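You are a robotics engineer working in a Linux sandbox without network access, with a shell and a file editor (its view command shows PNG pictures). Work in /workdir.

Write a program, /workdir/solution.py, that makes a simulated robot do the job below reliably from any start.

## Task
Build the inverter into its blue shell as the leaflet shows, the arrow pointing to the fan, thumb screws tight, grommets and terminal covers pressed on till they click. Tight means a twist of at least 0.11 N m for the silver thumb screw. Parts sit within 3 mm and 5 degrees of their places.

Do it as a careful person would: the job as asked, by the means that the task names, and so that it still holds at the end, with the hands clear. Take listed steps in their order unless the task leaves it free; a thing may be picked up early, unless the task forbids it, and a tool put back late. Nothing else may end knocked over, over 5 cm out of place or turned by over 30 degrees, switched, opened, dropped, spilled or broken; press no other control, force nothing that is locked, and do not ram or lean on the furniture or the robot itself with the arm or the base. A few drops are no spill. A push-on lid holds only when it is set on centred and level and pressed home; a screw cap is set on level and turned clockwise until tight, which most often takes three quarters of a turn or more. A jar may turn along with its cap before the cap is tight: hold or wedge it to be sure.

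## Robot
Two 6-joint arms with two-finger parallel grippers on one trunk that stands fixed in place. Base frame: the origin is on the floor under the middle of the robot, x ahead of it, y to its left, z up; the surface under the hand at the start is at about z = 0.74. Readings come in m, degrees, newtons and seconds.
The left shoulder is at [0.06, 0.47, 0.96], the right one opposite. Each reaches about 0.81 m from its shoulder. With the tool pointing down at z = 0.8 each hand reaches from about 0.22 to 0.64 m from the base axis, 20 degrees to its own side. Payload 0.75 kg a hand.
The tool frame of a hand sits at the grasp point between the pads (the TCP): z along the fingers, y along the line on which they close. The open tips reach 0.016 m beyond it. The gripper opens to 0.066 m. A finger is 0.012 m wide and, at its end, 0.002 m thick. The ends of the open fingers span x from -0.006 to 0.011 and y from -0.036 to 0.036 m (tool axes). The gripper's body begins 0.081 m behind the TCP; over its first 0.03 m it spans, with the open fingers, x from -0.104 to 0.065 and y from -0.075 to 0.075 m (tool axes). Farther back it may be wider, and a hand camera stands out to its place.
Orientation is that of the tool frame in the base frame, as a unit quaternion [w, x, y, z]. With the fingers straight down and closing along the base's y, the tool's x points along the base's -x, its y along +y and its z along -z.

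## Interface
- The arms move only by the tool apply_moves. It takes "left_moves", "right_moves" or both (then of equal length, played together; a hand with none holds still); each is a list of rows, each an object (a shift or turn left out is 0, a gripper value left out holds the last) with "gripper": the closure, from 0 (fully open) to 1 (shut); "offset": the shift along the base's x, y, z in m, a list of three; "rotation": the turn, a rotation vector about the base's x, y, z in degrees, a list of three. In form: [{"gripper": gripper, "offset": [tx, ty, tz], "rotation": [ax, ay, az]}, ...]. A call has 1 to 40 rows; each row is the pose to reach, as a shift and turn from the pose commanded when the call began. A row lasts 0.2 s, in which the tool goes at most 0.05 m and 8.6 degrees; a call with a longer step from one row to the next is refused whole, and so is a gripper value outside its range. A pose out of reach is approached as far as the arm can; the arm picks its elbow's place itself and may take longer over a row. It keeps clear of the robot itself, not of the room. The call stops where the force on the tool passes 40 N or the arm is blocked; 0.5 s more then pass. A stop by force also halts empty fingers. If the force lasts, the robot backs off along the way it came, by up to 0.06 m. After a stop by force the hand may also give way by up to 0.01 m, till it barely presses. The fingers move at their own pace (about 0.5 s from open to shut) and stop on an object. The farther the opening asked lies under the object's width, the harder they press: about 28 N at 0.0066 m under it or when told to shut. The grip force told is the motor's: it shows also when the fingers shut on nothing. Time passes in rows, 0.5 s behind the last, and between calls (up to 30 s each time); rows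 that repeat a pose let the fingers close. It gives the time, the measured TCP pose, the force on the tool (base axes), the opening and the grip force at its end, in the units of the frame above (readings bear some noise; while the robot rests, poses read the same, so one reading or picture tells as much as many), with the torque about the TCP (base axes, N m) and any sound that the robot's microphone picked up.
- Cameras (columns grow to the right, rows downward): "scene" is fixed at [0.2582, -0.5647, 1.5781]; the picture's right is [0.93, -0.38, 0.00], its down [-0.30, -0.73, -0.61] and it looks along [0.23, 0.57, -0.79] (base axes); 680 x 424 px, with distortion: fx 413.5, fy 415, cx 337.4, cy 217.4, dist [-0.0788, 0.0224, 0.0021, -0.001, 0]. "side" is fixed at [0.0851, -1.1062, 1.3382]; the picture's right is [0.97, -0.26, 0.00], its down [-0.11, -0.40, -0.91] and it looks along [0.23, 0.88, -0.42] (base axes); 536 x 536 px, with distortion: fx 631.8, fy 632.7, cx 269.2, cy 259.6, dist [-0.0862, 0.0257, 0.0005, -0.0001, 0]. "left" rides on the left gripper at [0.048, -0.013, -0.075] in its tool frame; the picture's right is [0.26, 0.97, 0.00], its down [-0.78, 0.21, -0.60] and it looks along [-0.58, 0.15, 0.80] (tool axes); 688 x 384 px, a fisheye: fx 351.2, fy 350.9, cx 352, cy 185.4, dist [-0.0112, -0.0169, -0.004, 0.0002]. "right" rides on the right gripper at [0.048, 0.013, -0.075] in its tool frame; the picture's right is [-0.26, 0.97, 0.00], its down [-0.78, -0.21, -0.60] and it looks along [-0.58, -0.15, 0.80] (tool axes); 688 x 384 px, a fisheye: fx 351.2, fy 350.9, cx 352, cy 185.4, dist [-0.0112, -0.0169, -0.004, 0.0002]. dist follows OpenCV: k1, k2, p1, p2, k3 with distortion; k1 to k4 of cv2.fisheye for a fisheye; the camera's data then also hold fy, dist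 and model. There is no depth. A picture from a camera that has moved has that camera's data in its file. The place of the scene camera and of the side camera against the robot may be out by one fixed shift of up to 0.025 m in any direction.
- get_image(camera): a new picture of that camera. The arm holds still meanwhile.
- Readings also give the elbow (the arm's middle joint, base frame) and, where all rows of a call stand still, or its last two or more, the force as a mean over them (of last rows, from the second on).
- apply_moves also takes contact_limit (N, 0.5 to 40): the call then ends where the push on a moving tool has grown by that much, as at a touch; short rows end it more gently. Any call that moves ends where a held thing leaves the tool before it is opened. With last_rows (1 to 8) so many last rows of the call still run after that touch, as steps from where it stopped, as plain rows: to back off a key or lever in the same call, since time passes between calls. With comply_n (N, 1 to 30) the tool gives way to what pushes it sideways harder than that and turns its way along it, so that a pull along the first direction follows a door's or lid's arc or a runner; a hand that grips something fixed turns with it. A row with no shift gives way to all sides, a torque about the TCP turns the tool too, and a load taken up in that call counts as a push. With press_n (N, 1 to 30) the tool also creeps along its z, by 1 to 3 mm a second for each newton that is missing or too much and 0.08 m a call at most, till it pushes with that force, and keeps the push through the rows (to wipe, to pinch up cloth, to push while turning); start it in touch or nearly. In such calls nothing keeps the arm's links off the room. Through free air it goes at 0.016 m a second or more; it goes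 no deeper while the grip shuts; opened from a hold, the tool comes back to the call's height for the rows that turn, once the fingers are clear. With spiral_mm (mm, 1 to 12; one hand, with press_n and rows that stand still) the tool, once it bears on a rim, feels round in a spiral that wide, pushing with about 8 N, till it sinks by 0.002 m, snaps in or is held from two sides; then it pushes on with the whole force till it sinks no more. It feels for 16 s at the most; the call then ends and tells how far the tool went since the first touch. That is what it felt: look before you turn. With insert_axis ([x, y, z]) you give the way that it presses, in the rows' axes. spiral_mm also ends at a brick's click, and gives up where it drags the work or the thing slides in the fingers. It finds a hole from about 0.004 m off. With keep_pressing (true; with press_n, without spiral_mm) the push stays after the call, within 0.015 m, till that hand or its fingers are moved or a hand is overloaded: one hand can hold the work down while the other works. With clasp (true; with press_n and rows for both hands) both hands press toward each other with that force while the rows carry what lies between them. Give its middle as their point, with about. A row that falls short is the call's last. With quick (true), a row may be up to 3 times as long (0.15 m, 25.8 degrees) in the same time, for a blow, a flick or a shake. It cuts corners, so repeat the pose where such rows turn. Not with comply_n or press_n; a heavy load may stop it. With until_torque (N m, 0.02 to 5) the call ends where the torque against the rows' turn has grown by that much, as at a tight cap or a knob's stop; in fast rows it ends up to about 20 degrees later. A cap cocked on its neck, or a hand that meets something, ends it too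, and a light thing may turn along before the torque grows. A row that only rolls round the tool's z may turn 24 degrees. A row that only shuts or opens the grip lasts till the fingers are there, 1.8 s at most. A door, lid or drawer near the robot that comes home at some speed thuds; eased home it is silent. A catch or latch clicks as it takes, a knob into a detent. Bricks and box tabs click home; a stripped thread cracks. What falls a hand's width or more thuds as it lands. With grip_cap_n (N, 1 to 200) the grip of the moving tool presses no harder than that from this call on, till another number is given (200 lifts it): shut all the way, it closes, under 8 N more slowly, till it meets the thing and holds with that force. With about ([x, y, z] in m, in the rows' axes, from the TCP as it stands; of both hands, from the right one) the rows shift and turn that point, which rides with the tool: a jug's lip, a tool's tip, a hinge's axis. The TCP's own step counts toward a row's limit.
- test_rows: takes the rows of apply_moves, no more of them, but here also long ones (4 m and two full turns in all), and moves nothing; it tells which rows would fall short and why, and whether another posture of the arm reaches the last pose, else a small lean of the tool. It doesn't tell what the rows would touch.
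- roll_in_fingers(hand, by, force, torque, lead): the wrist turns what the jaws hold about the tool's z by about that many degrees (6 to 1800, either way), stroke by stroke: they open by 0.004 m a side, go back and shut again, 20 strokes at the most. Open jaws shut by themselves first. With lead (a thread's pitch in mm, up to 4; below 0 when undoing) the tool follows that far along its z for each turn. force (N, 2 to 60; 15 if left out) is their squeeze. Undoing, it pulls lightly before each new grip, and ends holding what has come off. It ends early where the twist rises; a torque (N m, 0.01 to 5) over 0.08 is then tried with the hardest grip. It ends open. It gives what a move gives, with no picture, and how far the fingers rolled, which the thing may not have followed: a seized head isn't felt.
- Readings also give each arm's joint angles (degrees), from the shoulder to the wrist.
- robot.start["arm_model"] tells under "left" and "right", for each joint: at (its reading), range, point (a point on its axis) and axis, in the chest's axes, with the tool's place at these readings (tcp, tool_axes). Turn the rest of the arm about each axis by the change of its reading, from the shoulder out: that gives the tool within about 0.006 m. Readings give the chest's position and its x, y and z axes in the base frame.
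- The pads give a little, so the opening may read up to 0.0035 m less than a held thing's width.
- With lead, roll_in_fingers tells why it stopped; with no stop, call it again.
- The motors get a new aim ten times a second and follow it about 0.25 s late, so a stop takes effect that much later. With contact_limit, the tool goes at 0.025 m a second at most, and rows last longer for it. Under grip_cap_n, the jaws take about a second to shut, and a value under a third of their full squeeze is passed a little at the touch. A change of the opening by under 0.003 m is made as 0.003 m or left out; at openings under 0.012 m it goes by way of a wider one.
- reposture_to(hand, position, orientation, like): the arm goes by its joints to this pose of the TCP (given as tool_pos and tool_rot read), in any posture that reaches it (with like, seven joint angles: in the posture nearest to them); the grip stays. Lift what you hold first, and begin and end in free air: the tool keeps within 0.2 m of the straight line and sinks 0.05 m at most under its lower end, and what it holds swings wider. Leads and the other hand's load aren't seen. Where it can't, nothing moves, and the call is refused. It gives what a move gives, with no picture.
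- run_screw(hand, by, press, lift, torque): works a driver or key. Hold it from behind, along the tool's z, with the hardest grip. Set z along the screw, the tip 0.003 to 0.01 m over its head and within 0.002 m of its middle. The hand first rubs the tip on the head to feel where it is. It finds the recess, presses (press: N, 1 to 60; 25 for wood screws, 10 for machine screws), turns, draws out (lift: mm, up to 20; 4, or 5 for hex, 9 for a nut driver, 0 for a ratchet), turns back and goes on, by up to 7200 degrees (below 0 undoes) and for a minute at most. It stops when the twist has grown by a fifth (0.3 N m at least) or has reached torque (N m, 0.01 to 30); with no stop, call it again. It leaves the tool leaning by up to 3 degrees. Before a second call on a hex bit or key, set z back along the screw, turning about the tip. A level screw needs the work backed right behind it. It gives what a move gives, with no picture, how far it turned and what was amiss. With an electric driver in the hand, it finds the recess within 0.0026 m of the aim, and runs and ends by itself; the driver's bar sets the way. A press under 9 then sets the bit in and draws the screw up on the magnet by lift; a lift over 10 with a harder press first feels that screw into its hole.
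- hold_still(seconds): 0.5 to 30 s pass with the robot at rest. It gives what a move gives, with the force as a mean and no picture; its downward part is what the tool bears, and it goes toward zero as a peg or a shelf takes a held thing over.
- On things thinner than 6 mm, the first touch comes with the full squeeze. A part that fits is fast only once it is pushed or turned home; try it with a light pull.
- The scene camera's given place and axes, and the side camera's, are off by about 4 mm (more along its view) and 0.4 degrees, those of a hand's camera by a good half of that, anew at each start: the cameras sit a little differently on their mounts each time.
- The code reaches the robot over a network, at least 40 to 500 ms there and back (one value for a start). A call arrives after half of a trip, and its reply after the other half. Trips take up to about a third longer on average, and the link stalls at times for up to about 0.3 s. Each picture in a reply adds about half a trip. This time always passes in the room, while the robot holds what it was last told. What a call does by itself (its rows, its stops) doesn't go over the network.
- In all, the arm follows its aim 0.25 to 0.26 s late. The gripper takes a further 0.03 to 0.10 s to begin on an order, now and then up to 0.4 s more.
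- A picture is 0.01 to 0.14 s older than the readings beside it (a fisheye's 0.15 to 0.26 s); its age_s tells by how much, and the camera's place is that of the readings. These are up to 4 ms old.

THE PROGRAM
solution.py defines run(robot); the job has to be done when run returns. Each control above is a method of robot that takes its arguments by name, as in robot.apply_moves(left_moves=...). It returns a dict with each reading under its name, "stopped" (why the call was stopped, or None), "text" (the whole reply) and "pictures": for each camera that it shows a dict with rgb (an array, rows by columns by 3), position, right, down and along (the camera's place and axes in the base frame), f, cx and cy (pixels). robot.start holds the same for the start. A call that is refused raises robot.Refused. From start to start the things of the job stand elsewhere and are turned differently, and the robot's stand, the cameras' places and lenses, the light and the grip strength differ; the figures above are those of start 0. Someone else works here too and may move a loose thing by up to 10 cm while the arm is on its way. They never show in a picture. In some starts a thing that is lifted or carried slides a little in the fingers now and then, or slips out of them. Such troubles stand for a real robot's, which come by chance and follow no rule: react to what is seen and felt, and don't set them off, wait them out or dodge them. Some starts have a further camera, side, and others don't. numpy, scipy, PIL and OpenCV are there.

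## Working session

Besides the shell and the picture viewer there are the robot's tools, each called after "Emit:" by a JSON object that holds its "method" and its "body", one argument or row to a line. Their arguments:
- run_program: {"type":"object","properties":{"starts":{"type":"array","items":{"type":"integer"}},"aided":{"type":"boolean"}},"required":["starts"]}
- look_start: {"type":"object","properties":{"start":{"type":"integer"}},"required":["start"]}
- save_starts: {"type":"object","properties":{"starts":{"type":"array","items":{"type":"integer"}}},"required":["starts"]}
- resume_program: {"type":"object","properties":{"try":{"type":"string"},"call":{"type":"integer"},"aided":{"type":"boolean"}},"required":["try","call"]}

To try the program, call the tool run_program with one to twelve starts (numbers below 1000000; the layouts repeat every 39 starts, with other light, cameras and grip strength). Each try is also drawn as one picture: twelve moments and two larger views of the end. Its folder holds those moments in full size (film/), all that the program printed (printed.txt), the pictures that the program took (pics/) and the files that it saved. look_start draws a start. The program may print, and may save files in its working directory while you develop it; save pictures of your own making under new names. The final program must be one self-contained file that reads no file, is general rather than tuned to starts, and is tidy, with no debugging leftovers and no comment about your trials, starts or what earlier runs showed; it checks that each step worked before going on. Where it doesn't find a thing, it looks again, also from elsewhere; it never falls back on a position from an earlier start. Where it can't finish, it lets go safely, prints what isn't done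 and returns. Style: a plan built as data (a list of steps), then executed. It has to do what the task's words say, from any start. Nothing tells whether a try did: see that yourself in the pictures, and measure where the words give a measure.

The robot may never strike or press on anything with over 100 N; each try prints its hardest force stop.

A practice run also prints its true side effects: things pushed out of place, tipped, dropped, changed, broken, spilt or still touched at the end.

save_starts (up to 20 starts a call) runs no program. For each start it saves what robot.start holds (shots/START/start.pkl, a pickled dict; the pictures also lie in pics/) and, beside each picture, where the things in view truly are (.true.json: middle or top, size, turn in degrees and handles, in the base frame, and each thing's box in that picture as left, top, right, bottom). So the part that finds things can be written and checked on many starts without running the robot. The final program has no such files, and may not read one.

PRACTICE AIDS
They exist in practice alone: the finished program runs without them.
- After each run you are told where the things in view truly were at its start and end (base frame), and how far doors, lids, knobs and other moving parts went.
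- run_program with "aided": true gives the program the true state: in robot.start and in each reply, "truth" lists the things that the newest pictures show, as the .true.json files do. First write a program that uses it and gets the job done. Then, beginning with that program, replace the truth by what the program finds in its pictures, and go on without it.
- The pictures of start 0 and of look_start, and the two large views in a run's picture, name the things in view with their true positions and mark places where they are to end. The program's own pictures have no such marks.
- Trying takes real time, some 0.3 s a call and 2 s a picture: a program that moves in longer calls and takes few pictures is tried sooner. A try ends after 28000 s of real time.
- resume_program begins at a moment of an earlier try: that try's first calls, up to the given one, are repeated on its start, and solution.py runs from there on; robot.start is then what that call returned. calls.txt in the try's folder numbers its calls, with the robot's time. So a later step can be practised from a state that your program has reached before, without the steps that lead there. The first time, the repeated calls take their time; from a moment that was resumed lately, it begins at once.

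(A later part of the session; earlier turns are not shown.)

```bash
cd /workdir && cat src/k_survey.py src/j_find.py src/f_arm.py
```

```text
# ---------------------------------------------------------------- looking over the bench

TOUR = [(0.28, 0.46), (0.28, 0.26), (0.28, 0.06), (0.47, 0.06), (0.47, 0.26), (0.47, 0.46), (0.65, 0.4), (0.65, 0.22), (0.63, 0.04)]
HOLDERS = {RACK: FAN, STAND: LINER}
WHOLE_BENCH = (0.48, 0.0), (0.31, 0.58)


def calibrate(cell):
    """Find how each camera sits on its hand, and park the arms."""
    for arm in cell.arms:
        seen = arm.sight_fingers(cell.robot.start["pictures"][arm.side])
        arm.swing_to(PARKED)
        if not (seen or arm.sight_fingers(arm.picture())):
            raise Trouble("the %s camera does not show its fingers" % arm.side)


def tour(cell):
    """Pictures of the whole bench, from each hand over its own half."""
    views = []
    for arm, (x, y) in itertools.product(cell.arms, TOUR):
        with suppress(Blind):
            views.append(cell.look_at((x, -y * arm.chain.sense, TABLE), 0.25, arms=[arm]))
    return views


def revisit(cell, views, things):
    """Measure things in earlier pictures, which also tells better where those were taken from."""
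    present = [arm.reply for arm in cell.arms]
    for view in views:
        view.arm.read(view.reply)
        cell.measure_in(view, things)
    for arm, reply in zip(cell.arms, present):
        arm.read(reply)
    for view in views:
        view.T = view.arm.chain.forward(view.q + view.arm.joints.offset) @ view.arm.camera.T


def supports(cell, kind):
    """The large things on which a kind of thing would show if it had fallen there."""
    paint = kind.shape.paints[0]
    return [t for t in cell.things if not (t.lost or t.kind.small or paint in t.shape.paints)
            and (paint != "silver" or t.shape.paints[0] in ("blue", "wood")) or not t.watched]


def known(cell, kind, atop=False):
    """What is not to be mistaken for a kind of thing: all that has been found, but for what it may lie on, and what is round the bench."""
    holder = STRIP if kind.small else {LINER: STAND, PAD: STAND, FAN: RACK, OUTLET: RACK}.get(kind)
    beyond = [(shape, shift(x=-0.014) @ T) for shape, T in cell.bounds[:1] if kind not in (LOWER, UPPER)]
    return cell.scenery(supports(cell, kind) if atop else cell.all(holder))[:-1] + beyond


def oriented(views, thing, T):
    """A pose or its reverse, whichever the pictures show the thing's marks for; if they do not, as it was facing before."""
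    def marks(T):
        places, half, paint = thing.kind.marks
        return sum(Chart(p, half * MM, MM).share(views, paint).mean() for p in apply(T, np.array(places) * MM)) + 0.02 * T[:3, 0] @ thing.facing

    return max(spins(T, 2), key=marks) if thing.kind.marks else T


def likeliest(views, shape, rests, spot, hidden, level):
    """The match for a thing whose paint does not tell how it lies. Of each rest's match and its reverse, the edges tell the true one."""
    def cover(one):
        spread = carried(pose(R=one.T[:3, :3].T), doubt([2.5, 2.5, one.rest.rise], [one.rest.lean, one.rest.lean, 6]))
        return sum(fit_shape(view, shape, one.T, spread, (20, 14, 10, 6, 4, 2, 2)).cover for view in views) + one.score / 2

    found = list(filter(None, (match(views, shape, [rest], spot, hidden, level) for rest in rests)))
    reverses = [one._replace(T=pose(one.T[:3, 3], turn(Z, 180)[:3, :3] @ one.T[:3, :3])) for one in found if one.rest.lying]
    return max(found + reverses, key=cover, default=None)


def inspect(cell, thing, kind, spot, level):
    """Look closely whether a lost thing lies at a spot, and how; from another side too if one picture leaves doubt."""
    views, rests, strip = [], [*kind.rests, *kind.fallen * bool(thing.haunts)], cell.one(STRIP)
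    vague = thing.kind is PAD or len(rests) > len(kind.rests)
    if thing.kind is SCREW and strip.shape.depth(apply(inv(strip.pose), [np.r_[spot[:2], TABLE + 0.007]]))[0] < 0:
        rests, level = SCREW.rests[1:], 0
    with suppress(Blind):
        while len(views) < 2:
            views.append(cell.look_at(spot, 0.14 + 0.8 * kind.shape.radius, unlike=views[0] if views else None))
            found = (likeliest if vague else match)(views, kind.shape, rests, spot, known(cell, thing.kind, level > 0), level)
            if found is None or found.score < kind.sure or vague and len(views) == 1:
                continue
            thing.lie(oriented(views, thing, found.T), found.rest, 2, 10)
            if level or thing.haunts and not kind.small and thing.kind is not LOWER:
                thing.loosen(thing.leeway([0, 0, 4], [5, 5, 0]))
            cell.measure_in(views[-1], cell.riders(thing), [thing])
            doubtful = len(views) == 1 and found.score < 0.65
            if max([fit.cover for fit in views[-1].fits.values()], default=0) > kind.least + (0.3 if doubtful else 0.1):
                return
            thing.lose()
            thing.haunts.pop()


def find(cell, views, kind, centre, half):
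    """Look for the lost things of a kind in an area of some pictures, then on top of other things. Tells whether all have been found."""
    lost = [t for t in cell.all(kind) if t.lost]
    whole = replace(kind, shape=joined(cell.riders(lost[0])), rests=kind.rests[:1] if kind is SCREW else kind.rests)
    for atop in (False, True):
        below = [(t.shape, t.pose) for t in supports(cell, kind) if atop]
        for found in search(views, whole, centre, half, known(cell, kind, atop), len(lost), below) if lost else ():
            if lost and found.score > kind.sure / 2:
                inspect(cell, lost[0], whole, apply(found.T, kind.shape.middle), found.level)
                lost = [t for t in lost if t.lost]
    return not lost


def seek(cell, thing):
    """Find a lost thing again: near where it last was, or else anywhere on the bench. Tells whether it was found."""
    views = []
    for spot in [np.r_[haunt[:2], TABLE] for haunt in thing.haunts[:-3:-1]]:
        for k in range(2):
            with suppress(Blind):
                views.append(cell.look_at(spot, 0.26, unlike=views[-1] if k and views else None))
                if find(cell, views, thing.kind, spot, 0.13):
                    return True
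    return find(cell, views + tour(cell), thing.kind, *WHOLE_BENCH)


def make_out(cell, views, thing):
    """Find a large thing in some pictures; a holder, under what it holds."""
    held = [t.middle for t in cell.all(HOLDERS.get(thing.kind))]
    for found in search(views, thing.kind, *((held[0], 0.08) if held else WHOLE_BENCH), known(cell, thing.kind))[:1]:
        if found.score > thing.kind.sure:
            T = min(spins(found.T, 2), key=lambda T: apply(inv(T), held[0])[1]) if held else oriented(views, thing, found.T)
            thing.lie(T, found.rest, 10, 5)


def survey(cell):
    """Find all things: the large ones, by which the cameras are placed, then the small ones."""
    views = tour(cell)
    for kinds in ((LOWER, UPPER, LINER), (BOARD, FAN, OUTLET, RACK, STAND, STRIP)):
        cell.bounds = find_bounds(views)
        things = [cell.add(kind) for kind in kinds]
        for thing in filter(lambda thing: thing.lost, things * 2):
            make_out(cell, views, thing)
        revisit(cell, views, things)
        for thing in things:
            if not (thing.lost or thing.kind in HOLDERS or any(thing in view.fits for view in views)):
                thing.lose()
    for thing in filter(lambda thing: thing.lost, cell.things):
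        with suppress(Trouble):
            if thing.kind in HOLDERS:
                make_out(cell, views, thing)
            elif not find(cell, views, thing.kind, *WHOLE_BENCH):
                seek(cell, thing)
    for kind in (PAD, RED_COVER, BLACK_COVER, GROMMET, SCREW):
        for _ in range(kind.count):
            cell.add(kind)
        with suppress(Trouble):
            find(cell, views, kind, *WHOLE_BENCH)


# ---------------------------------------------------------------- finding things in pictures

Match = namedtuple("Match", "score gain T rest level")  # level: how high over the bench the thing's support is
TELLING = ("yellow", "red", "copper", "brass")


def by_height(scenery):
    """The corners of each solid of some scenery, the lowest first."""
    return sorted((apply(T, solid.corners) for shape, T in scenery for solid in shape.solids), key=lambda corners: corners[:, 2].max())


class Chart:
    """A grid on a level of the base frame, onto which pictures are laid as if seen from above.

    `ground` is how high over the bench the support of what is looked for lies.
    """

    def __init__(self, centre, half, step, ground=0.0):
        self.step, self.level, self.ground = step, centre[2], ground
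        x, y = (c + step * np.arange(-round(h / step), round(h / step) + 1) for c, h in zip(centre, np.ones(2) * half))
        self.points = np.stack([*np.meshgrid(x, y, indexing="ij"), np.full((len(x), len(y)), centre[2])], -1).astype(np.float32)

    def cells(self, points):
        return (points[..., :2] - self.points[0, 0, :2]) / self.step

    def lay(self, view, hidden=(), rim=3 * MM):
        """Where the grid falls in a picture, and what each cell is worth: less from afar, nothing where a `hidden` shape covers or shades it."""
        eye, uv, tops = view.T[:3, 3], view.project(self.points), np.full(self.points.shape[:2], -1, np.float32)
        height = eye[2] - self.level
        for corners in by_height(hidden):
            rays = np.vstack([corners, corners * (1, 1, 0) + TABLE * Z]) - eye
            self.fill(tops, eye - rays * height / np.minimum(rays[:, 2:], -0.03), corners[:, 2].max() - TABLE)
        free = cv2.dilate(tops, np.ones((2 * round(rim / self.step) + 1,) * 2)) < self.ground - MM
        return uv, np.float32(view.sample(view.clear, uv) * free * (height ** 2 / ((self.points - eye) ** 2).sum(axis=-1)) ** 2)

    def fill(self, image, points, value):
        cv2.fillConvexPoly(image, cv2.convexHull(self.cells(points)[:, ::-1].round().astype(np.int32)), value)

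    def drape(self, scenery):
        """Raise the grid by the height of the scenery, where that is broad enough to bear a part."""
        heights, broad = np.zeros(self.points.shape[:2], np.float32), np.ones((1 + 2 * round(4 * MM / self.step),) * 2)
        for corners in by_height(scenery):
            self.fill(heights, corners, corners[:, 2].max() - TABLE)
        self.ground = cv2.morphologyEx(cv2.morphologyEx(heights, cv2.MORPH_CLOSE, broad), cv2.MORPH_OPEN, broad)
        self.points[..., 2] += self.ground

    def blur(self, image, width):
        return cv2.GaussianBlur(image, (0, 0), width / self.step)

    def share(self, views, paint, hidden=()):
        """How much of each cell has a paint, over all pictures."""
        total = weight = np.float32(0)
        for view in views:
            uv, worth = self.lay(view, hidden)
            if worth.max() > 0.05:
                total, weight = total + worth * view.sample(view.shows(paint), uv) / 255, weight + worth
        return total / (weight + 0.05) + np.zeros(self.points.shape[:2], np.float32)

    def peaks(self, image, apart, count):
        """The places of the highest values."""
        image, found = image.copy(), []
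        for _ in range(count):
            i, j = np.unravel_index(image.argmax(), image.shape)
            if image[i, j] > 0.05:
                found.append(self.points[i, j].astype(float))
                cv2.circle(image, (int(j), int(i)), round(apart / self.step), 0, -1)
        return found


def evidence(view, paint, uv):
    """For (1) or against (-1) a paint at some pixels. Bare bench speaks against it most."""
    like, bench = (view.sample(view.shows(p), uv) / np.float32(255) for p in (paint, "bench"))
    return like - (1 - like) * (0.25 + 0.75 * bench)


def match(views, shape, rests, at, hidden=(), level=0.0):
    """The resting pose near a point in which a shape best explains the best few pictures, or None."""
    step = float(np.clip(shape.radius / 18, 0.8 * MM, 5 * MM))
    margin = round((0.45 * shape.radius + 4 * MM) / step)
    chart = Chart(at, 1.25 * shape.radius + margin * step, step, level)
    inner = (slice(margin, -margin),) * 2
    laid = [(view, *chart.lay(view, hidden, 0)) for view in views if norm(view.T[:3, 3] - at) < 0.45]
    laid = [(view.T[:3, 3], worth, {p: worth * evidence(view, p, uv) for p in set(shape.paints) - {"", "any"}})
            for view, uv, worth in sorted(laid, key=lambda one: -one[2][inner].sum())[:3]]
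    points, best = chart.points[inner], None
    for rest in rests if laid else ():
        for T in spins(np.eye(4), rest.turns):
            T = shift(at[0], at[1], TABLE + level) @ T @ rest.T
            T[:2, 3] += at[:2] - apply(T, shape.middle)[:2]
            gain, most = 0, 0
            for eye, worth, votes in laid:
                solid = shape.cast(apply(inv(T), eye), unit(points.reshape(-1, 3) - eye) @ T[:3, :3])[1]
                paints = shape.paints[solid].reshape(points.shape[:2])
                stencils = {p: np.float32(paints == p) * (3 if p in TELLING and p != shape.paints[0] else 1) for p in votes}
                own = sum(cv2.matchTemplate(votes[p], stencils[p], cv2.TM_CCORR) for p in votes)
                gain = gain + (own + 3 * cv2.dilate(own, np.ones((2 * round(1.6 * MM / step) + 1,) * 2))) / 4
                most = most + cv2.matchTemplate(worth + np.float32(0.05), sum(stencils.values()), cv2.TM_CCORR)
            i, j = np.unravel_index(gain.argmax(), gain.shape)
            if best is None or gain[i, j] * step ** 2 > best.gain:
                best = Match(gain[i, j] / most[i, j], gain[i, j] * step ** 2, shift((i - margin) * step, (j - margin) * step) @ T, rest, level)
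    return best


def without_lines(image, length):
    """An image less the straight streaks in it that are at least so many cells long."""
    streaks, half = 0, length // 2
    for angle in np.radians(np.arange(0, 180, 12)):
        end = np.round(half * np.array([np.cos(angle), np.sin(angle)])).astype(int)
        line = cv2.line(np.zeros((2 * half + 1,) * 2, np.uint8), (half - end).tolist(), (half + end).tolist(), 1)
        streaks = np.maximum(streaks, cv2.morphologyEx(image, cv2.MORPH_OPEN, line))
    return image - streaks


def search(views, kind, centre, half, hidden=(), count=1, supports=()):
    """The best matches for a kind of thing within an area, on the bench or else on top of `supports`; the best first."""
    size, height, found = kind.shape.radius, TABLE + apply(kind.rests[0].T, kind.shape.middle)[2], []
    chart = Chart(np.r_[centre[:2], height], half, np.clip(size / 8, 1.5 * MM, 6 * MM))
    chart.drape(supports)
    share = chart.blur(chart.share(views, kind.shape.paints[0], hidden) * (chart.ground > 0 if supports else 1), size / 8)
    if kind.small:
        share = without_lines(share, round(3.5 * size / chart.step))
    share = chart.blur(cv2.morphologyEx(share, cv2.MORPH_OPEN, np.ones((1 + round(7 * MM / chart.step),) * 2)), size / 3)
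    spots = chart.peaks(share, 1.2 * size, count + 1 + 3 * (size < 0.04))
    matches = [match(views, kind.shape, kind.rests, spot, hidden, round(spot[2] - height, 4)) for spot in spots]
    for one in sorted(filter(None, matches), key=lambda m: -m.gain * max(m.score, 0)):
        if all(norm((one.T - other.T)[:2, 3]) > 0.9 * size for other in found):
            found.append(one)
    return found


def largest_patch(mask):
    count, labels, stats, _ = cv2.connectedComponentsWithStats(np.uint8(mask))
    return labels == 1 + stats[1:, cv2.CC_STAT_AREA].argmax() if count > 1 else None


def find_bounds(views):
    """Where the bench ends, as a flat shape of what lies round it, and where the leaflet stands; each with its pose."""
    chart = Chart((0.52, 0, TABLE), (0.38, 0.75), 4 * MM)
    top = largest_patch(cv2.morphologyEx(np.uint8(chart.share(views, "bench") > 0.5), cv2.MORPH_OPEN, np.ones((4, 4))))
    if top is None:
        raise Trouble("the bench is not to be seen")
    x, y = (np.where(top, chart.points[..., k], np.nan) / MM for k in (0, 1))
    near = np.percentile(np.nanmin(x[:, top.any(axis=0)], axis=0), 25)
    rows = y[top.any(axis=1)][3:90]
    right, left = np.percentile(np.nanmin(rows, axis=1), 8), np.percentile(np.nanmax(rows, axis=1), 85)
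    bounds = [(Shape([box(*sides, (-1, 0), "any") for sides in (
        ((0, near), (-900, 900)), ((0, 1000), (-900, right)), ((0, 1000), (left, 900)))], 20.0), shift(z=TABLE))]
    paper = (chart.share(views, "paper", bounds) > 0.4) & (chart.points[..., 0] > near * MM + 0.3)
    paper = largest_patch(cv2.morphologyEx(np.uint8(paper), cv2.MORPH_CLOSE, np.ones((5, 5))))
    if paper is not None and paper.sum() > 100:
        corners = cv2.approxPolyDP(cv2.convexHull(chart.points[paper][:, :2].copy()), 0.012, True)[:, 0]
        sides = [(a, b) for a, b in zip(corners, np.roll(corners, -1, axis=0)) if abs(wrap(heading(b - a) + 90)) < 30]
        for a, b in sorted(sides, key=lambda side: -norm(side[1] - side[0]))[:1]:
            bounds.append((leaflet(), flat(*(a + b) / 2, heading(b - a) + 90)))
    return bounds


# ---------------------------------------------------------------- the arms

UPPER_ARM, FOREARM, WRIST = np.hypot(0.3, 0.06), 0.3, 0.2
CROOK = np.degrees(np.arctan2(0.06, 0.3))
JOINT_RANGE = np.array([[-60, -90, 14, -150, 8, -163], [120, 68.5, 165, 150, 118, 163]])
POINTING_DOWN = turn(Y, 180)


class Chain:
    """The geometry of one arm. Joints are in degrees: waist, shoulder, elbow, forearm roll, pitch, roll."""

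    def __init__(self, side):
        self.sense = 1 if side == "right" else -1
        self.shoulder = np.array([0.06, -0.47 * self.sense, 0.96])

    def links(self, q):
        """The frames just after each joint, and last the tool's."""
        frames = [pose(self.shoulder) @ turn(Z, self.sense * q[0])]
        for length, axis, angle in ((0, Y, q[1] + CROOK), (UPPER_ARM, Y, q[2] - CROOK), (FOREARM, Z, self.sense * q[3]),
                                    (0, Y, q[4]), (0, Z, self.sense * q[5]), (WRIST, Z, 0)):
            frames.append(frames[-1] @ shift(z=length) @ turn(axis, angle))
        return frames

    def forward(self, q):
        return self.links(q)[-1]

    def jacobian(self, q):
        """The tool's shift (m) and turn (radians) in base axes for each degree of each joint."""
        *frames, tool = self.links(q)
        axes = np.array([T[:3, 1] if k in (1, 2, 4) else self.sense * T[:3, 2] for k, T in enumerate(frames)])
        arms = tool[:3, 3] - np.array([T[:3, 3] for T in frames])
        return np.radians(np.c_[np.cross(axes, arms), axes].T)

    def inverse(self, T):
        """The joints for a pose, or for each of many; NaN where it is out of reach."""
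        x, y, z = np.moveaxis(T[..., :3, 3] - WRIST * T[..., :3, 2] - self.shoulder, -1, 0)
        span = np.sqrt(x * x + y * y + z * z)
        span = np.where((span > 0.1) & (span < UPPER_ARM + FOREARM), span, np.nan)
        waist = np.arctan2(y, x)
        lean = np.arctan2(np.hypot(x, y), z) - np.arccos((UPPER_ARM ** 2 + span ** 2 - FOREARM ** 2) / (2 * UPPER_ARM * span))
        bend = np.pi - np.arccos((UPPER_ARM ** 2 + FOREARM ** 2 - span ** 2) / (2 * UPPER_ARM * FOREARM))
        rx, ry, rz = np.moveaxis(T[..., :3, :3], (-2, -1), (0, 1))
        rx, ry = np.cos(waist) * rx + np.sin(waist) * ry, np.cos(waist) * ry - np.sin(waist) * rx
        rx, rz = np.cos(lean + bend) * rx - np.sin(lean + bend) * rz, np.cos(lean + bend) * rz + np.sin(lean + bend) * rx
        q = np.degrees(np.stack([self.sense * waist, lean, bend, self.sense * np.arctan2(ry[2], rx[2]),
                                 np.arccos(np.clip(rz[2], -1, 1)), self.sense * np.arctan2(rz[1], -rz[0])], -1))
        q += (0, -CROOK, CROOK, 0, 0, 0)
        return np.where(((q >= JOINT_RANGE[0]) & (q <= JOINT_RANGE[1])).all(axis=-1, keepdims=True), q, np.nan)


def lag(chain, q):
    """By how many degrees weight leaves each joint off its aim, and by how many friction holds it back."""
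    _, shoulder, elbow, wrist, _, _, tool = (np.hypot(*(T[:2, 3] - chain.shoulder[:2])) for T in chain.links(q))
    upper, fore, hand = elbow - shoulder, wrist - elbow, tool - wrist
    return (np.array([0, 0.27 + 3.15 * upper + 2.25 * fore + 0.6 * hand, 1.3 * fore - 0.1, 0, 0, 0]),
            np.array([0.19, 0.6 + 1.7 * upper + 0.95 * fore + 0.6 * hand, 0.38 + 0.35 * fore, 0.29, 0.32, 0.27]))
```

```bash
cd /workdir && cat exp/hook.py; cat dry.py | head -120; cat dr.sh tb.sh ln.sh
```

```text
import pickle,time as _time,traceback,glob,sys
np.set_printoptions(linewidth=200,precision=1,suppress=True)
SIX=np.array([1e3,1e3,1e3,57.3,57.3,57.3])
NOTE=['']; COUNT=[0]; LOG=open('log.txt','w'); CALLS={'n':0,'t':0,'truth':[]}; KEEP=True; CELL=[None]
def say(*a): print(*a,file=LOG); LOG.flush()
def note(*a): NOTE[0]=' '.join(str(x) for x in a); say(f'== t={CALLS["t"]:.0f} c={CALLS["n"]} cpu={_time.process_time():.0f}',NOTE[0])
def short(t): return {'lower shell':'low','upper shell':'up','circuit board':'board','thermal pad':'pad','fan end':'fan','outlet end':'out','grommet':'gro','thumb screw':'scr','red cover':'red','black cover':'blk'}.get(t.name,t.name)+(str(CELL[0].all(t.kind).index(t)) if t.kind.count>1 else '')
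def true_near(t):
    key=t.name.split()[-1] if t.kind in(BOARD,PAD,SCREW,RED_COVER,BLACK_COVER) else t.name.split()[0]
    c=[x for x in CALLS['truth'] if key in x['name']]
    if not c: return ''
    x=min(c,key=lambda x:norm(np.array(x['centre'])-t.middle)); return f"true{(np.array(x['centre'])*1e3).round()} y{x['yaw']} t{x['tilt']}"
def true_off(t):
    key=t.name.split()[-1] if t.kind in(BOARD,PAD,SCREW,RED_COVER,BLACK_COVER) else t.name.split()[0]
    c=[x for x in CALLS['truth'] if key in x['name']]; L=[x for x in CALLS['truth'] if 'lower' in x['name']]
    if not c or not L or t.seat is None: return true_near(t)
    x=min(c,key=lambda x:norm(np.array(x['centre'])-t.middle)); L=L[0]
    d=apply(turn(Z,-L['yaw']),np.subtract(x['centre'],L['centre']))+LOWER.shape.middle-apply(t.seat,t.shape.middle)
    return f"TRUEOFF{d*1e3} y{(x['yaw']-L['yaw']+45)%90-45:.0f} t{x['tilt']}"
def where(t): return f'{short(t)}{(t.middle*1e3).round()} y{heading(t.pose[:3,0]):.0f} t{angle_between(t.pose[:3,2],Z):.0f}' if not t.lost else short(t)+' lost'
class Spy:
    def __init__(s,robot): s.r=robot; s.start=robot.start; s.Refused=robot.Refused
    def __getattr__(s,name):
        def call(**k):
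            try: r=getattr(s.r,name)(**k)
            except s.Refused as e: say('   !! REFUSED',name,e); CALLS['n']+=1; raise
            CALLS['n']+=1; CALLS['t']=r.get('time',CALLS['t'])
            if CALLS['t']>LIMIT: raise SystemError('time limit')
            if name=='get_image': CALLS['truth']=r.get('truth',[])
            extra=[l for l in r['text'].split('\n') if l and not l.startswith(('time','left_','right_','left joints','right joints','chest','stops so far','truth'))]
            if extra and name!='get_image': say('   !!',r.get('time'),' | '.join(extra)[:300])
            return r
        return call
def _overlay(view,items,scale=1.5):
    im=cv2.resize((255*(view.rgb[:,:,::-1]/255.)**.75).astype(np.uint8),None,fx=scale,fy=scale,interpolation=cv2.INTER_CUBIC)
    for shape,T,col in items:
        Tc=inv(view.T)@T; P=apply(Tc,shape.samples[shape.outline(inv(Tc)[:3,3]),:3]); uv=((view.pixels(P[P[:,2]>.01])+.5)*scale).astype(int)
        uv=uv[(uv>=0).all(1)&(uv<im.shape[1::-1]).all(1)]; im[uv[:,1],uv[:,0]]=col
    return im
def around(owner,name):
    def deco(f):
        old=getattr(owner,name) if owner else globals()[name]
        new=lambda *a,**k: f(old,*a,**k)
        setattr(owner,name,new) if owner else globals().__setitem__(name,new)
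    return deco
@around(Cell,'observe')
def _(old,self,arm,*a,**k):
    before={t:t.pose for t in self.things}; tool=arm.tool.pose
    v=old(self,arm,*a,**k); COUNT[0]+=1; v.n=COUNT[0]
    def mv(t): return norm((apply(inv(arm.tool.pose)@t.pose,t.shape.middle)-apply(inv(tool)@before[t],t.shape.middle)))*1e3
    say(f' o{COUNT[0]} {arm.side[0]} '+' '.join(f'{short(t)}:{f.cover:.2f}/{mv(t):.1f}' for t,f in v.fits.items())+' | '+' '.join(f'{short(t)}:{f.cover:.2f}({f.seen})' for t,f in v.missed.items() if f.seen>12))
    pickle.dump(dict(T=v.T,M=arm.camera.T,gap=arm.gap,side=arm.side,things=[(t.name,t.pose) for t in self.things],fits=[self.things.index(t) for t in v.fits],missed=[self.things.index(t) for t in v.missed],note=NOTE[0],time=CALLS['t'],tool=arm.tool.pose,load=arm.load and self.things.index(arm.load),pic=CALLS['pic'],greys=arm.greys,truth=CALLS['truth'],bounds=[([o.corners*1e3 for o in sh.solids],T) for sh,T in self.bounds]),open(f'o{COUNT[0]:03d}.pkl','wb'))
    return v
@around(Arm,'take')
def _(old,self,picture): CALLS['pic']=dict(picture,rgb=cv2.imencode('.png',picture['rgb'],[16,1])[1]); return old(self,picture)
N=[0]; NUD=open('nudges.txt','w'); STE=open('steers.txt','w')
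@around(Arm,'settle')
def _(old,self,goal,spot,*a,**k):
    N[0]=0; r=old(self,goal,spot,*a,**k); say(f' s n={N[0]} left={r:.2f}',-twist(inv(self.tool.pose@spot)@goal)*SIX); return r
@around(Arm,'nudge')
def _(old,self,step):
    q=self.q; old(self,step); N[0]+=1; NUD.write(' '.join(f'{x:.3f}' for x in np.r_[N[0],step,self.q-q,self.bias,self.drag])+'\n'); NUD.flush()
@around(Arm,'steer')
def _(old,self,path,gap=None,free=True):
    q=self.q; b=self.bias.copy(); d=self.drag.copy(); old(self,path,gap,free); late=path[-1]-([q]+list(path))[len(path)//2]
    if free: STE.write(self.side+' '+(short(self.load) if self.load else '-')+' '+' '.join(f'{x:.3f}' for x in np.r_[path[-1],late,self.q-path[-1],b,d])+'\n'); STE.flush()
def _trouble(self,*a):
    Exception.__init__(self,*a); say('   TROUBLE',a,'@',' < '.join(f.name for f in traceback.extract_stack()[-2:-14:-1] if f.name not in('_','<lambda>')))
Trouble.__init__=_trouble
@around(None,'search')
def _(old,views,kind,*a):
    r=old(views,kind,*a); say('  search',kind.name,' '.join(f'{m.score:.2f}/{m.gain*1e6:.0f}@{m.T[0,3]:.3f},{m.T[1,3]:.3f}' for m in r)); return r
@around(None,'inspect')
def _(old,cell,thing,kind,spot,level):
    note('inspect',thing.name,spot*1e3,level); old(cell,thing,kind,spot,level); say('  ->',where(thing),true_near(thing))
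@around(None,'oriented')
def _(old,views,thing,T):
    say('  match',thing.name,round(sys._getframe(2).f_locals['found'].score,2)); return old(views,thing,T)
@around(None,'locate_case')
def _(old,cell):
    c=cell.one(LOWER); w=where(c); old(cell); say('  located',w,'->',where(c),true_near(c))
@around(Cell,'measure_in')
def _(old,self,view,things,*a):
    old(self,view,things,*a)
    if sys._getframe(2).f_code.co_name=='inspect': say('  fit',[round(f.cover,2) for f in view.fits.values()],[round(f.cover,2) for f in view.missed.values()])
@around(None,'close_in')
def _(old,cell,leg):
    a=leg.arm; note('take',where(leg.thing),a.side,'tilt',slant(leg.grasp),'w',leg.grasp.width,'q',a.joints_for(leg.pick@leg.grasp.T)); old(cell,leg)
    say('  shut',f'{a.gap:.1f}',twist(inv(leg.thing.pose@leg.grasp.T@TIPS)@a.tool.pose@TIPS)*SIX,where(leg.thing),true_near(leg.thing))
@around(None,'pick')
def _(old,cell,leg):
    old(cell,leg); say('  inhand',f'{leg.arm.gap:.1f}',twist(leg.grasp.T@leg.thing.T)*SIX)
@around(Berth,'approach')
def _(old,self):
    note('bring',short(self.thing),'to','seat' if self.site.seat is not None else 'bench' if self.host is self.cell.bench else 'strip',(self.host.pose@self.place)[:3,3]*1e3,'q',self.arm.joints_for(self.goal(0))); old(self)
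def _state(b,tag): say(f'  {tag}',b.off*SIX,'F',b.arm.force,f'gap {b.arm.gap:.1f}')
@around(Berth,'aim')
def _(old,self):
    p=self.place; old(self); t=self.thing
    say('  aim',twist(inv(p)@self.place)[:2]*1e3,'inhand',twist(self.arm.leg.grasp.T@t.T)*SIX,where(t),true_near(t))
@around(Berth,'enter')
def _(old,self,h): old(self,h); _state(self,f'entered {h}')
@around(Berth,'sink')
def _(old,self,h): r=old(self,h); _state(self,f'sunk {r}'); return r
@around(None,'press')
def _(old,b,home,point,most,*a):
    arm=b.arm; play=arm.play; row=[]
    def spy(*a,**k):
        try: play(*a,**k)
        finally: row.append(f'{arm.force@b.axis:.0f}/{norm(arm.force):.0f}:{1e3*b.axis@(apply(arm.tool.pose,point)-apply(home,point)):.1f}')
    arm.play=spy
    try: return old(b,home,point,most,*a)
    finally: del arm.play; say('  press',most,' '.join(row),b.clicked)
@around(None,'poke')
def _(old,b): note('poke',short(b.thing)); old(b)
@around(Berth,'seen')
def _(old,self):
    r=old(self); say('  result',short(self.thing),r,self.off*SIX,true_off(self.thing)); return r
@around(None,'wind')
def _(old,arm,angle,*a):
    q5=arm.q[5]; T0=arm.tool.pose; r=old(arm,angle,*a); say(f'  wind {angle:.0f}',r,f'got {abs(arm.q[5]-q5):.0f} gap {arm.gap:.1f} moved',(arm.tool.pose-T0)[:3,3]*1e3); return r
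@around(None,'bears_twist')
def _(old,arm): r=old(arm); say('  bears',r); return r
@around(None,'put_back')
def _(old,cell,arm): note('put back',short(arm.load),twist(arm.leg.grasp.T@arm.load.T)*SIX); old(cell,arm)
@around(None,'take_head')
def _(old,b,angle): r=old(b,angle); say('  head',b.off[:3]*1e3,true_off(b.thing)); return r
@around(Berth,'rub')
def _(old,self,*a): h=self.off[2]*1e3; old(self,*a); _state(self,f'rub {a[0]} from {h:.1f}')
@around(None,'slide')
def _(old,cell,move):
    note('slide to',move.leg.place[:2,3],round(heading(move.leg.place[:3,0])),len(move.sweep)); old(cell,move); say('  slid',where(move.leg.thing),true_near(move.leg.thing))
@around(None,'seek')
def _(old,cell,thing): note('seek',short(thing)); r=old(cell,thing); say('  sought',where(thing),true_near(thing)); return r
# ---- checkpoints
def _names():
    K=[k for k in globals().values() if isinstance(k,Kind)]; return {k.name:k for k in K},[s for st in PLAN for s in st.seats]
def checkpoint(cell):
    K,seats=_names(); F=cell.belief.frames
    if any(a.load for a in cell.arms): return
    d=dict(P=cell.belief.P,bounds=[([o.corners*1e3 for o in sh.solids],T,sh.spacing*1e3) for sh,T in cell.bounds],count=COUNT[0],skip=MINE,n=CALLS['n'],time=CALLS['t'],
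      frames=[(f.T,F.index(f.parent) if f.parent else None) for f in F],
      things=[(t.name,next((i for i,r in enumerate([*t.kind.rests,*t.kind.fallen]) if r is t.rest),None),next((i for i,s in enumerate(seats) if s is t.seat),None),t.watched,t.haunts) for t in cell.things],
      arms=[(a.joints.offset,a.q,a.aim,a.aim_known,a.bias,a.drag,a.greys) for a in cell.arms])
    pickle.dump(d,open(f'ck{CALLS["n"]:04d}.pkl','wb')); say('CHECKPOINT',CALLS['n'],CALLS['t'])
def restore(cell,d):
    K,seats=_names()
    for name,r,s,w,ls in d['things']:
        t=cell.add(K[name]); t.rest=None if r is None else [*t.kind.rests,*t.kind.fallen][r]; t.seat=None if s is None else seats[s]; t.watched=w; t.haunts=ls
    F=cell.belief.frames
    for f,(T,p) in zip(F,d['frames']): f.T=T; f.parent=None if p is None else F[p]
    for a,x in zip(cell.arms,d['arms']): a.joints.offset,a.joints.q,a.aim,a.aim_known,a.bias,a.drag,a.greys=x
    up=cell.one(UPPER)
    if up.seat is not None: up.T=up.seat@shift(x=twist(inv(up.seat)@up.T)[0]); up.watched=False; cell.one(LOWER).shape=joined([cell.one(LOWER),up])
    cell.belief.P=d['P']; cell.bounds=[(Shape([Solid(o,'any') for o in sh],sp),T) for sh,T,sp in d['bounds']]; COUNT[0]=d['count']; CALLS['n']=d['n']
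@around(None,'stand_case')
def _(old,cell,*a): checkpoint(cell); note('plan'); old(cell,*a)
@around(None,'fetch')
def _(old,cell,step): checkpoint(cell); return old(cell,step)
RESUME=[None]
@around(None,'calibrate')
def _(old,cell):
    CELL[0]=cell
    if not RESUME[0]: old(cell)
@around(None,'survey')
def _(old,cell):
    if RESUME[0]: return restore(cell,RESUME[0])
    old(cell); note('surveyed',' '.join(where(t) for t in cell.things))
SKIP=eval(open('/workdir/exp/skip.txt').read())
@around(None,'carry_out')
def _(old,cell,stances,steps):
    name=steps[0].kind.name
    if name in MINE: return
    if name+'/2' in MINE: steps[0].seats=steps[0].seats[1:3]; steps[0].__dict__.pop('fitting',None)
    TROUBLES[0]=0
    try: old(cell,stances,steps)
    except (Trouble,Enough,cell.robot.Refused) as e: print('FAILED',name,e); say('FAILED',name,e); TROUBLES[0]=-9; clear_away(cell)
    say('STEP',name,f'{CALLS["t"]:.0f}')
class Enough(Exception): pass
TROUBLES=[0]
@around(None,'clear_away')
def _(old,cell):
    TROUBLES[0]+=1
    if TROUBLES[0]>5 and sys._getframe(2).f_code.co_name=='carry_out': raise Enough('enough')
    old(cell)
_print=print
def print(*a,**k):
    if k or not str(a[0]).startswith(('Done','Trying')): _print(*a,**k)
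MINE=[]; LIMIT=4600
@around(None,'run')
def _(old,robot):
    if robot.start['time']>0:
        for f in sorted(glob.glob('/workdir/runs/*/ck*.pkl'))[::-1]:
            d=pickle.load(open(f,'rb'))
            if all(np.abs(np.delete(robot.start[s+'_joint angles'],2)-x[1]).max()<.6 for s,x in zip(('left','right'),d['arms'])) and abs(d['time']-robot.start['time'])<3: RESUME[0]=d; say('resumed',f); break
        else: print('no checkpoint',robot.start['time']); return
        robot.start['pictures']=pickle.load(open('/workdir/shots/0/start.pkl','rb'))['pictures']
    else:
        for s,names in SKIP.items():
            if norm(np.subtract(pickle.load(open(f'/workdir/shots/{s}/start.pkl','rb'))['left_tool_pos'],robot.start['left_tool_pos']))<1e-3: MINE.extend(names)
    if RESUME[0]: MINE.extend(RESUME[0].get('skip',[]))
    try:
        old(Spy(robot)); CALLS['truth']=robot.get_image(camera='scene').get('truth',[])
        for t in CELL[0].things:
            if t.seat is not None: say('FINAL',short(t),true_off(t))
    except Exception: say(traceback.format_exc()); print(traceback.format_exc()[-300:])
    import resource; note('end rss',resource.getrusage(0).ru_maxrss//1024)
@around(None,'find_bore')
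def _(old,view,hole,expected):
    r=old(view,hole,expected); e=apply(inv(hole),view.T[:3,3]); say('  bore',r[:2]*1e3,'expected',apply(inv(hole),expected)[:2]*1e3,f'a{angle_between(e,Z):.0f} d{norm(e)*1e3:.0f}'); return r
@around(Berth,'touch_down')
def _(old,self):
    T=self.thing.T; old(self); say('  touch',twist(inv(T)@self.thing.T)[:3]*1e3,where(self.thing),true_near(self.thing))
from lay import *
import copy
rng=np.random.default_rng(0)
def make(s):
    class R: start=start_of(s)
    cell=Cell(R); L,(dx,dy)=layout(s)
    for k,T in L:
        t=cell.add(k); rest=k.rests[0]
        if k is SCREW: T=T@turn(Z,90) if abs(T[2,0])>.5 else T
        if k is GROMMET and s==17 and T[2,3]<.752: T=flat(T[0,3],T[1,3],30)@k.rests[1].T; rest=k.rests[1]
        t.lie(T,rest,1,1)
    cell.bounds=[(Shape([box(*sd,(-1,0),'any') for sd in (((0,(.235+dx)*1e3),(-900,900)),((0,1000),(-900,(dy-.49)*1e3)),((0,1000),((dy+.53)*1e3,900)))],20.),shift(z=TABLE)),(leaflet(),flat(.70+dx,dy,0))]
    while min(Floor(cell.bounds[1:]).clearance(t.shape,t.pose[None])[0] for t in cell.things)<.02: cell.bounds[1]=(cell.bounds[1][0],shift(x=.01)@cell.bounds[1][1])
    f=Floor(cell.scenery()+cell.bounds); r=np.random.default_rng(s)
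    P=np.array([flat(.42+dx+.08*a,-.1+dy+.08*b)@RED_COVER.rests[0].T for a,b in r.normal(size=(200,2))]); T=P[np.flatnonzero(f.clearance(RED_COVER.shape,P)>.015)[0]]
    cell.add(RED_COVER).lie(T,RED_COVER.rests[0],1,1)
    return cell
LOG=[]; PICS=[]
def snap(cell,txt): PICS.append(draw([(t.shape,t.pose) for t in cell.things]+cell.bounds[1:],txt,280))
def eff(leg,T): return float(reach_costs(CELL,[leg.grasp],T[None])[0,CELL.arms.index(leg.arm),0])
def shift_part(cell,leg):
    LOG.append(f"[{leg.thing.name.split()[-1][:3]}{leg.arm.side[0].upper()}{'' if leg.grasp.width else '*'}>{'strip' if leg.site.host is not cell.bench else '%.2f,%.2f'%tuple(leg.place[:2,3])}{'/%.0f'%heading(leg.place[:3,0]) if leg.thing.kind is LOWER else ''} {eff(leg,leg.pick):.1f},{eff(leg,leg.place):.1f}]")
    leg.thing.lie(leg.place,leg.site.rest,1,1)
    if leg.thing.kind is LOWER: snap(cell,'lift')
def slide(cell,move):
    leg=move.leg
    LOG.append(f"<drag{leg.arm.side[0].upper()} {leg.place[0,3]:.2f},{leg.place[1,3]:.2f}/{heading(leg.place[:3,0]):.0f} {eff(leg,leg.pick):.1f},{eff(leg,leg.place):.1f}>"); leg.thing.lie(leg.place,leg.site.rest,1,1); snap(cell,'drag')
def pick(cell,leg): pass
import dev; dev.shift_part,dev.slide,dev.pick=shift_part,slide,pick
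def dry(s):
    global CELL
    t0=time.time(); CELL=cell=make(s); LOG.clear(); PICS.clear(); snap(cell,str(s)); st=Stances(cell); steps=list(PLAN); worst=0
    try:
        while steps:
            step=steps[0]
            stand_case(cell,st,steps)
            try: leg=fetch(cell,step)
            except NoWay:
                LOG.append('NOWAY'); st.barred.append((step,cell.one(LOWER).pose))
                if len(st.barred)>4: raise
                continue
            T=leg.site.host.pose@leg.place
            a,b=eff(leg,leg.pick),eff(leg,T); worst=max(worst,a,b)
            LOG.append(f"{step.kind.name[:3] if not step.kind is SCREW else 'scr'}{leg.arm.side[0].upper()}{slant(leg.grasp) or ''}"+(f":{a:.1f},{b:.1f}" if max(a,b)>1 else ''))
            th=leg.thing; th.put(leg.site.host,leg.place,doubt(1,1)); th.rest=None
            th.seat=leg.site.seat
            if not free_seats(cell,step): steps.pop(0)
    except Trouble as e:
        LOG.append('TROUBLE '+str(e)); snap(cell,str(e)); cv2.imwrite(f'v/fail{s}.png',PICS[-1])
        parts=loose(cell,step.kind); case=cell.one(LOWER); r=Relay(cell,parts,[Site(case.pose@q,np.inf,case,step.entry,None) for q in free_seats(cell,step)],step.slants)
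        c0=np.minimum.reduceat(r.cost.min(axis=2),r.first); [r.vet(a,b) for a,b in np.argwhere(np.isfinite(r.cost).any(axis=1))]; c1=np.minimum.reduceat(r.cost.min(axis=2),r.first)
        LOG.append('\n   '+' | '.join(f'{x.T[0,3]:.3f},{x.T[1,3]:.3f} ax{heading(x.T[:3,2]):.0f} {a.round(1)}{b.round(1)}' for x,a,b in zip(r.sites,c0,c1))+f' held {Relay(cell,parts,resting_sites(cell,parts)).holds(True).min(axis=1)}')
    import resource; print(s,resource.getrusage(0).ru_maxrss//1024,f'N={len(st.poses)} {time.time()-t0:.0f}s worst={worst:.1f}',' '.join(LOG),flush=True)
    snap(cell,'end'); P=PICS[:11]+PICS[11:][-1:]; P+=[P[0]*0]*(-len(P)%4); cv2.imwrite(f'v/dry{s}.png',np.vstack([np.hstack(P[i:i+4]) for i in range(0,len(P),4)]))
if __name__=='__main__':
    for s in sys.argv[1:]: dry(int(s))
#!/bin/bash
# dr.sh starts...
cd /workdir; echo "$@" | tr ' ' '\n' | xargs -P2 -n3 python dry.py > v/a.txt 2>&1
sed -E 's/ [0-9]\.[0-9],[0-9]\.[0-9]([]>])/\1/g; s/\[scr.>strip\] scr/S/g; s/>0\.[0-9]+,-?0\.[0-9]+//g; s/N=[0-9]+ //; s/there is no way to bring//' v/a.txt | cut -c1-330
#!/bin/bash
# tb.sh RUN : troubles per start
for d in /workdir/runs/$1_start*; do echo "## $(basename $d) $(grep STEP $d/log.txt | awk '{printf "%s:%s ", substr($2,1,3), $NF}')"
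grep -nE "TROUBLE|FAILED" $d/log.txt | grep -v "torque grew\|no place to look" | sed -E "s/: the force on the tool.*one/ F/; s/; the commanded pose is now the measured one//; s/ < _run_code.*//" | sed -E "s/ +TROUBLE \(['\"](the |there is )?/ /; s/['\"],\) @ / @/; s/(play|steer|glide|carry_out|run|__enter__|<module>)( < |$)//g; s/ < /</g" | cut -c1-${W:-105} | awk '{k=$0; sub(/^[0-9]+:/,"",k); if(k==p){printf " +%s",substr($0,1,index($0,":")-1)}else{printf "\n%s",$0}; p=k} END{print ""}' | grep .; done
#!/bin/bash
# ln.sh RUN_startS from to : terse log by line numbers
sed -n "$2,$3p" runs/$1/log.txt | grep -v "${V:-^ o\|^ s \|CHECKP\|plan$\|  match\|  fit\|  search}" | sed -E 's/ +/ /g; s/\[ /[/g; s/\. / /g; s/\.\]/]/g; s/ c=[0-9]+ cpu=[0-9]+//; s/== t=/@/; s/ < (carry_out|run|<module>).*//; s/: the force on the tool.*one//; s/; the commanded pose is now the measured one//; s/\.0 t/ t/g; s/the thumb screw//; s/-0 /0 /g; s/TRUEOFF/TO/' | cut -c1-${W:-170} | grep -v "${X:-^$}"
```

```bash
cd /workdir && cat /tmp/padt2.py; cat /tmp/padt.py; ls runs | tail -30; df -h . | tail -1
```

```text
import pickle,glob,sys,re
import numpy as np
sys.path.insert(0,'/workdir')
from solution import *
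for D,a,b in (('044_start60',147,156),('044_start49',215,222),('044_start73',227,238),('044_start76',141,150),('044_start66',158,172),('044_start56',239,262)):
    print(D)
    for k in range(a,b+1):
        d=pickle.load(open(f'runs/{D}/o{k:03d}.pkl','rb')); tr={t['name']:t for t in d['truth']}
        p,l,bo=tr.get('pink thermal pad'),tr.get('blue lower shell'),tr.get('tested circuit board')
        if not(p and l and bo and 'take low' in d['note']): continue
        f=lambda p:(apply(turn(Z,-l['yaw']),np.subtract(p['centre'],l['centre']))*1e3).round().astype(int)
        C=[T for n,T in d['things'] if n=='lower shell'][0]; g=inv(C)@d['tool']
        print(' ',k,f"t{d['time']:.0f}",'case',(np.array(l['centre'])*1e3).astype(int),l['yaw'],'t',l['tilt'],'board',f(bo),bo['tilt'],'pad',f(p)[:2]-(-22,30),p['tilt'],'tool',(g[:3,3]*1e3).round().astype(int),'dir',g[:3,2].round(1),f"gap{d['gap']:.0f}")
import pickle,glob,sys,re
import numpy as np
sys.path.insert(0,'/workdir')
from solution import *
for D in sorted(glob.glob('runs/04[04]_*')):
    L=open(D+'/log.txt').read()
    if 'FINAL pad' not in L: continue
    last=None; out=[]; started=False
    for f in sorted(glob.glob(D+'/o*.pkl')):
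        d=pickle.load(open(f,'rb')); tr={t['name']:t for t in d['truth']}
        started|='bring pad to seat' in d['note']
        p,l=tr.get('pink thermal pad'),tr.get('blue lower shell')
        if not(started and p and l): continue
        o=(apply(turn(Z,-l['yaw']),np.subtract(p['centre'],l['centre']))*1e3)[:2]-(-22,29.8)
        if 'pad' in d['note']: continue
        if last is None or norm(o-last)>2.5: out.append(f"o{f[-7:-4]}({prev if last is not None else ''}) {d['note'][:14]} {o.round().astype(int)} t{p['tilt']}"); last=o
        prev=f[-7:-4]+' '+d['note'][:14]
    print(D[5:],' | '.join(out))
035_start9
036_start2
037_start2
038_start2
039_start6
040_start12
040_start14
040_start21
040_start25
040_start29
040_start3
040_start33
040_start37
040_start7
041_start25
042_start25
043_start29
044_start43
044_start49
044_start54
044_start56
044_start60
044_start62
044_start66
044_start68
044_start70
044_start73
044_start75
044_start76
045_start56
/dev/vda        252G   29G   53G  35% /
```

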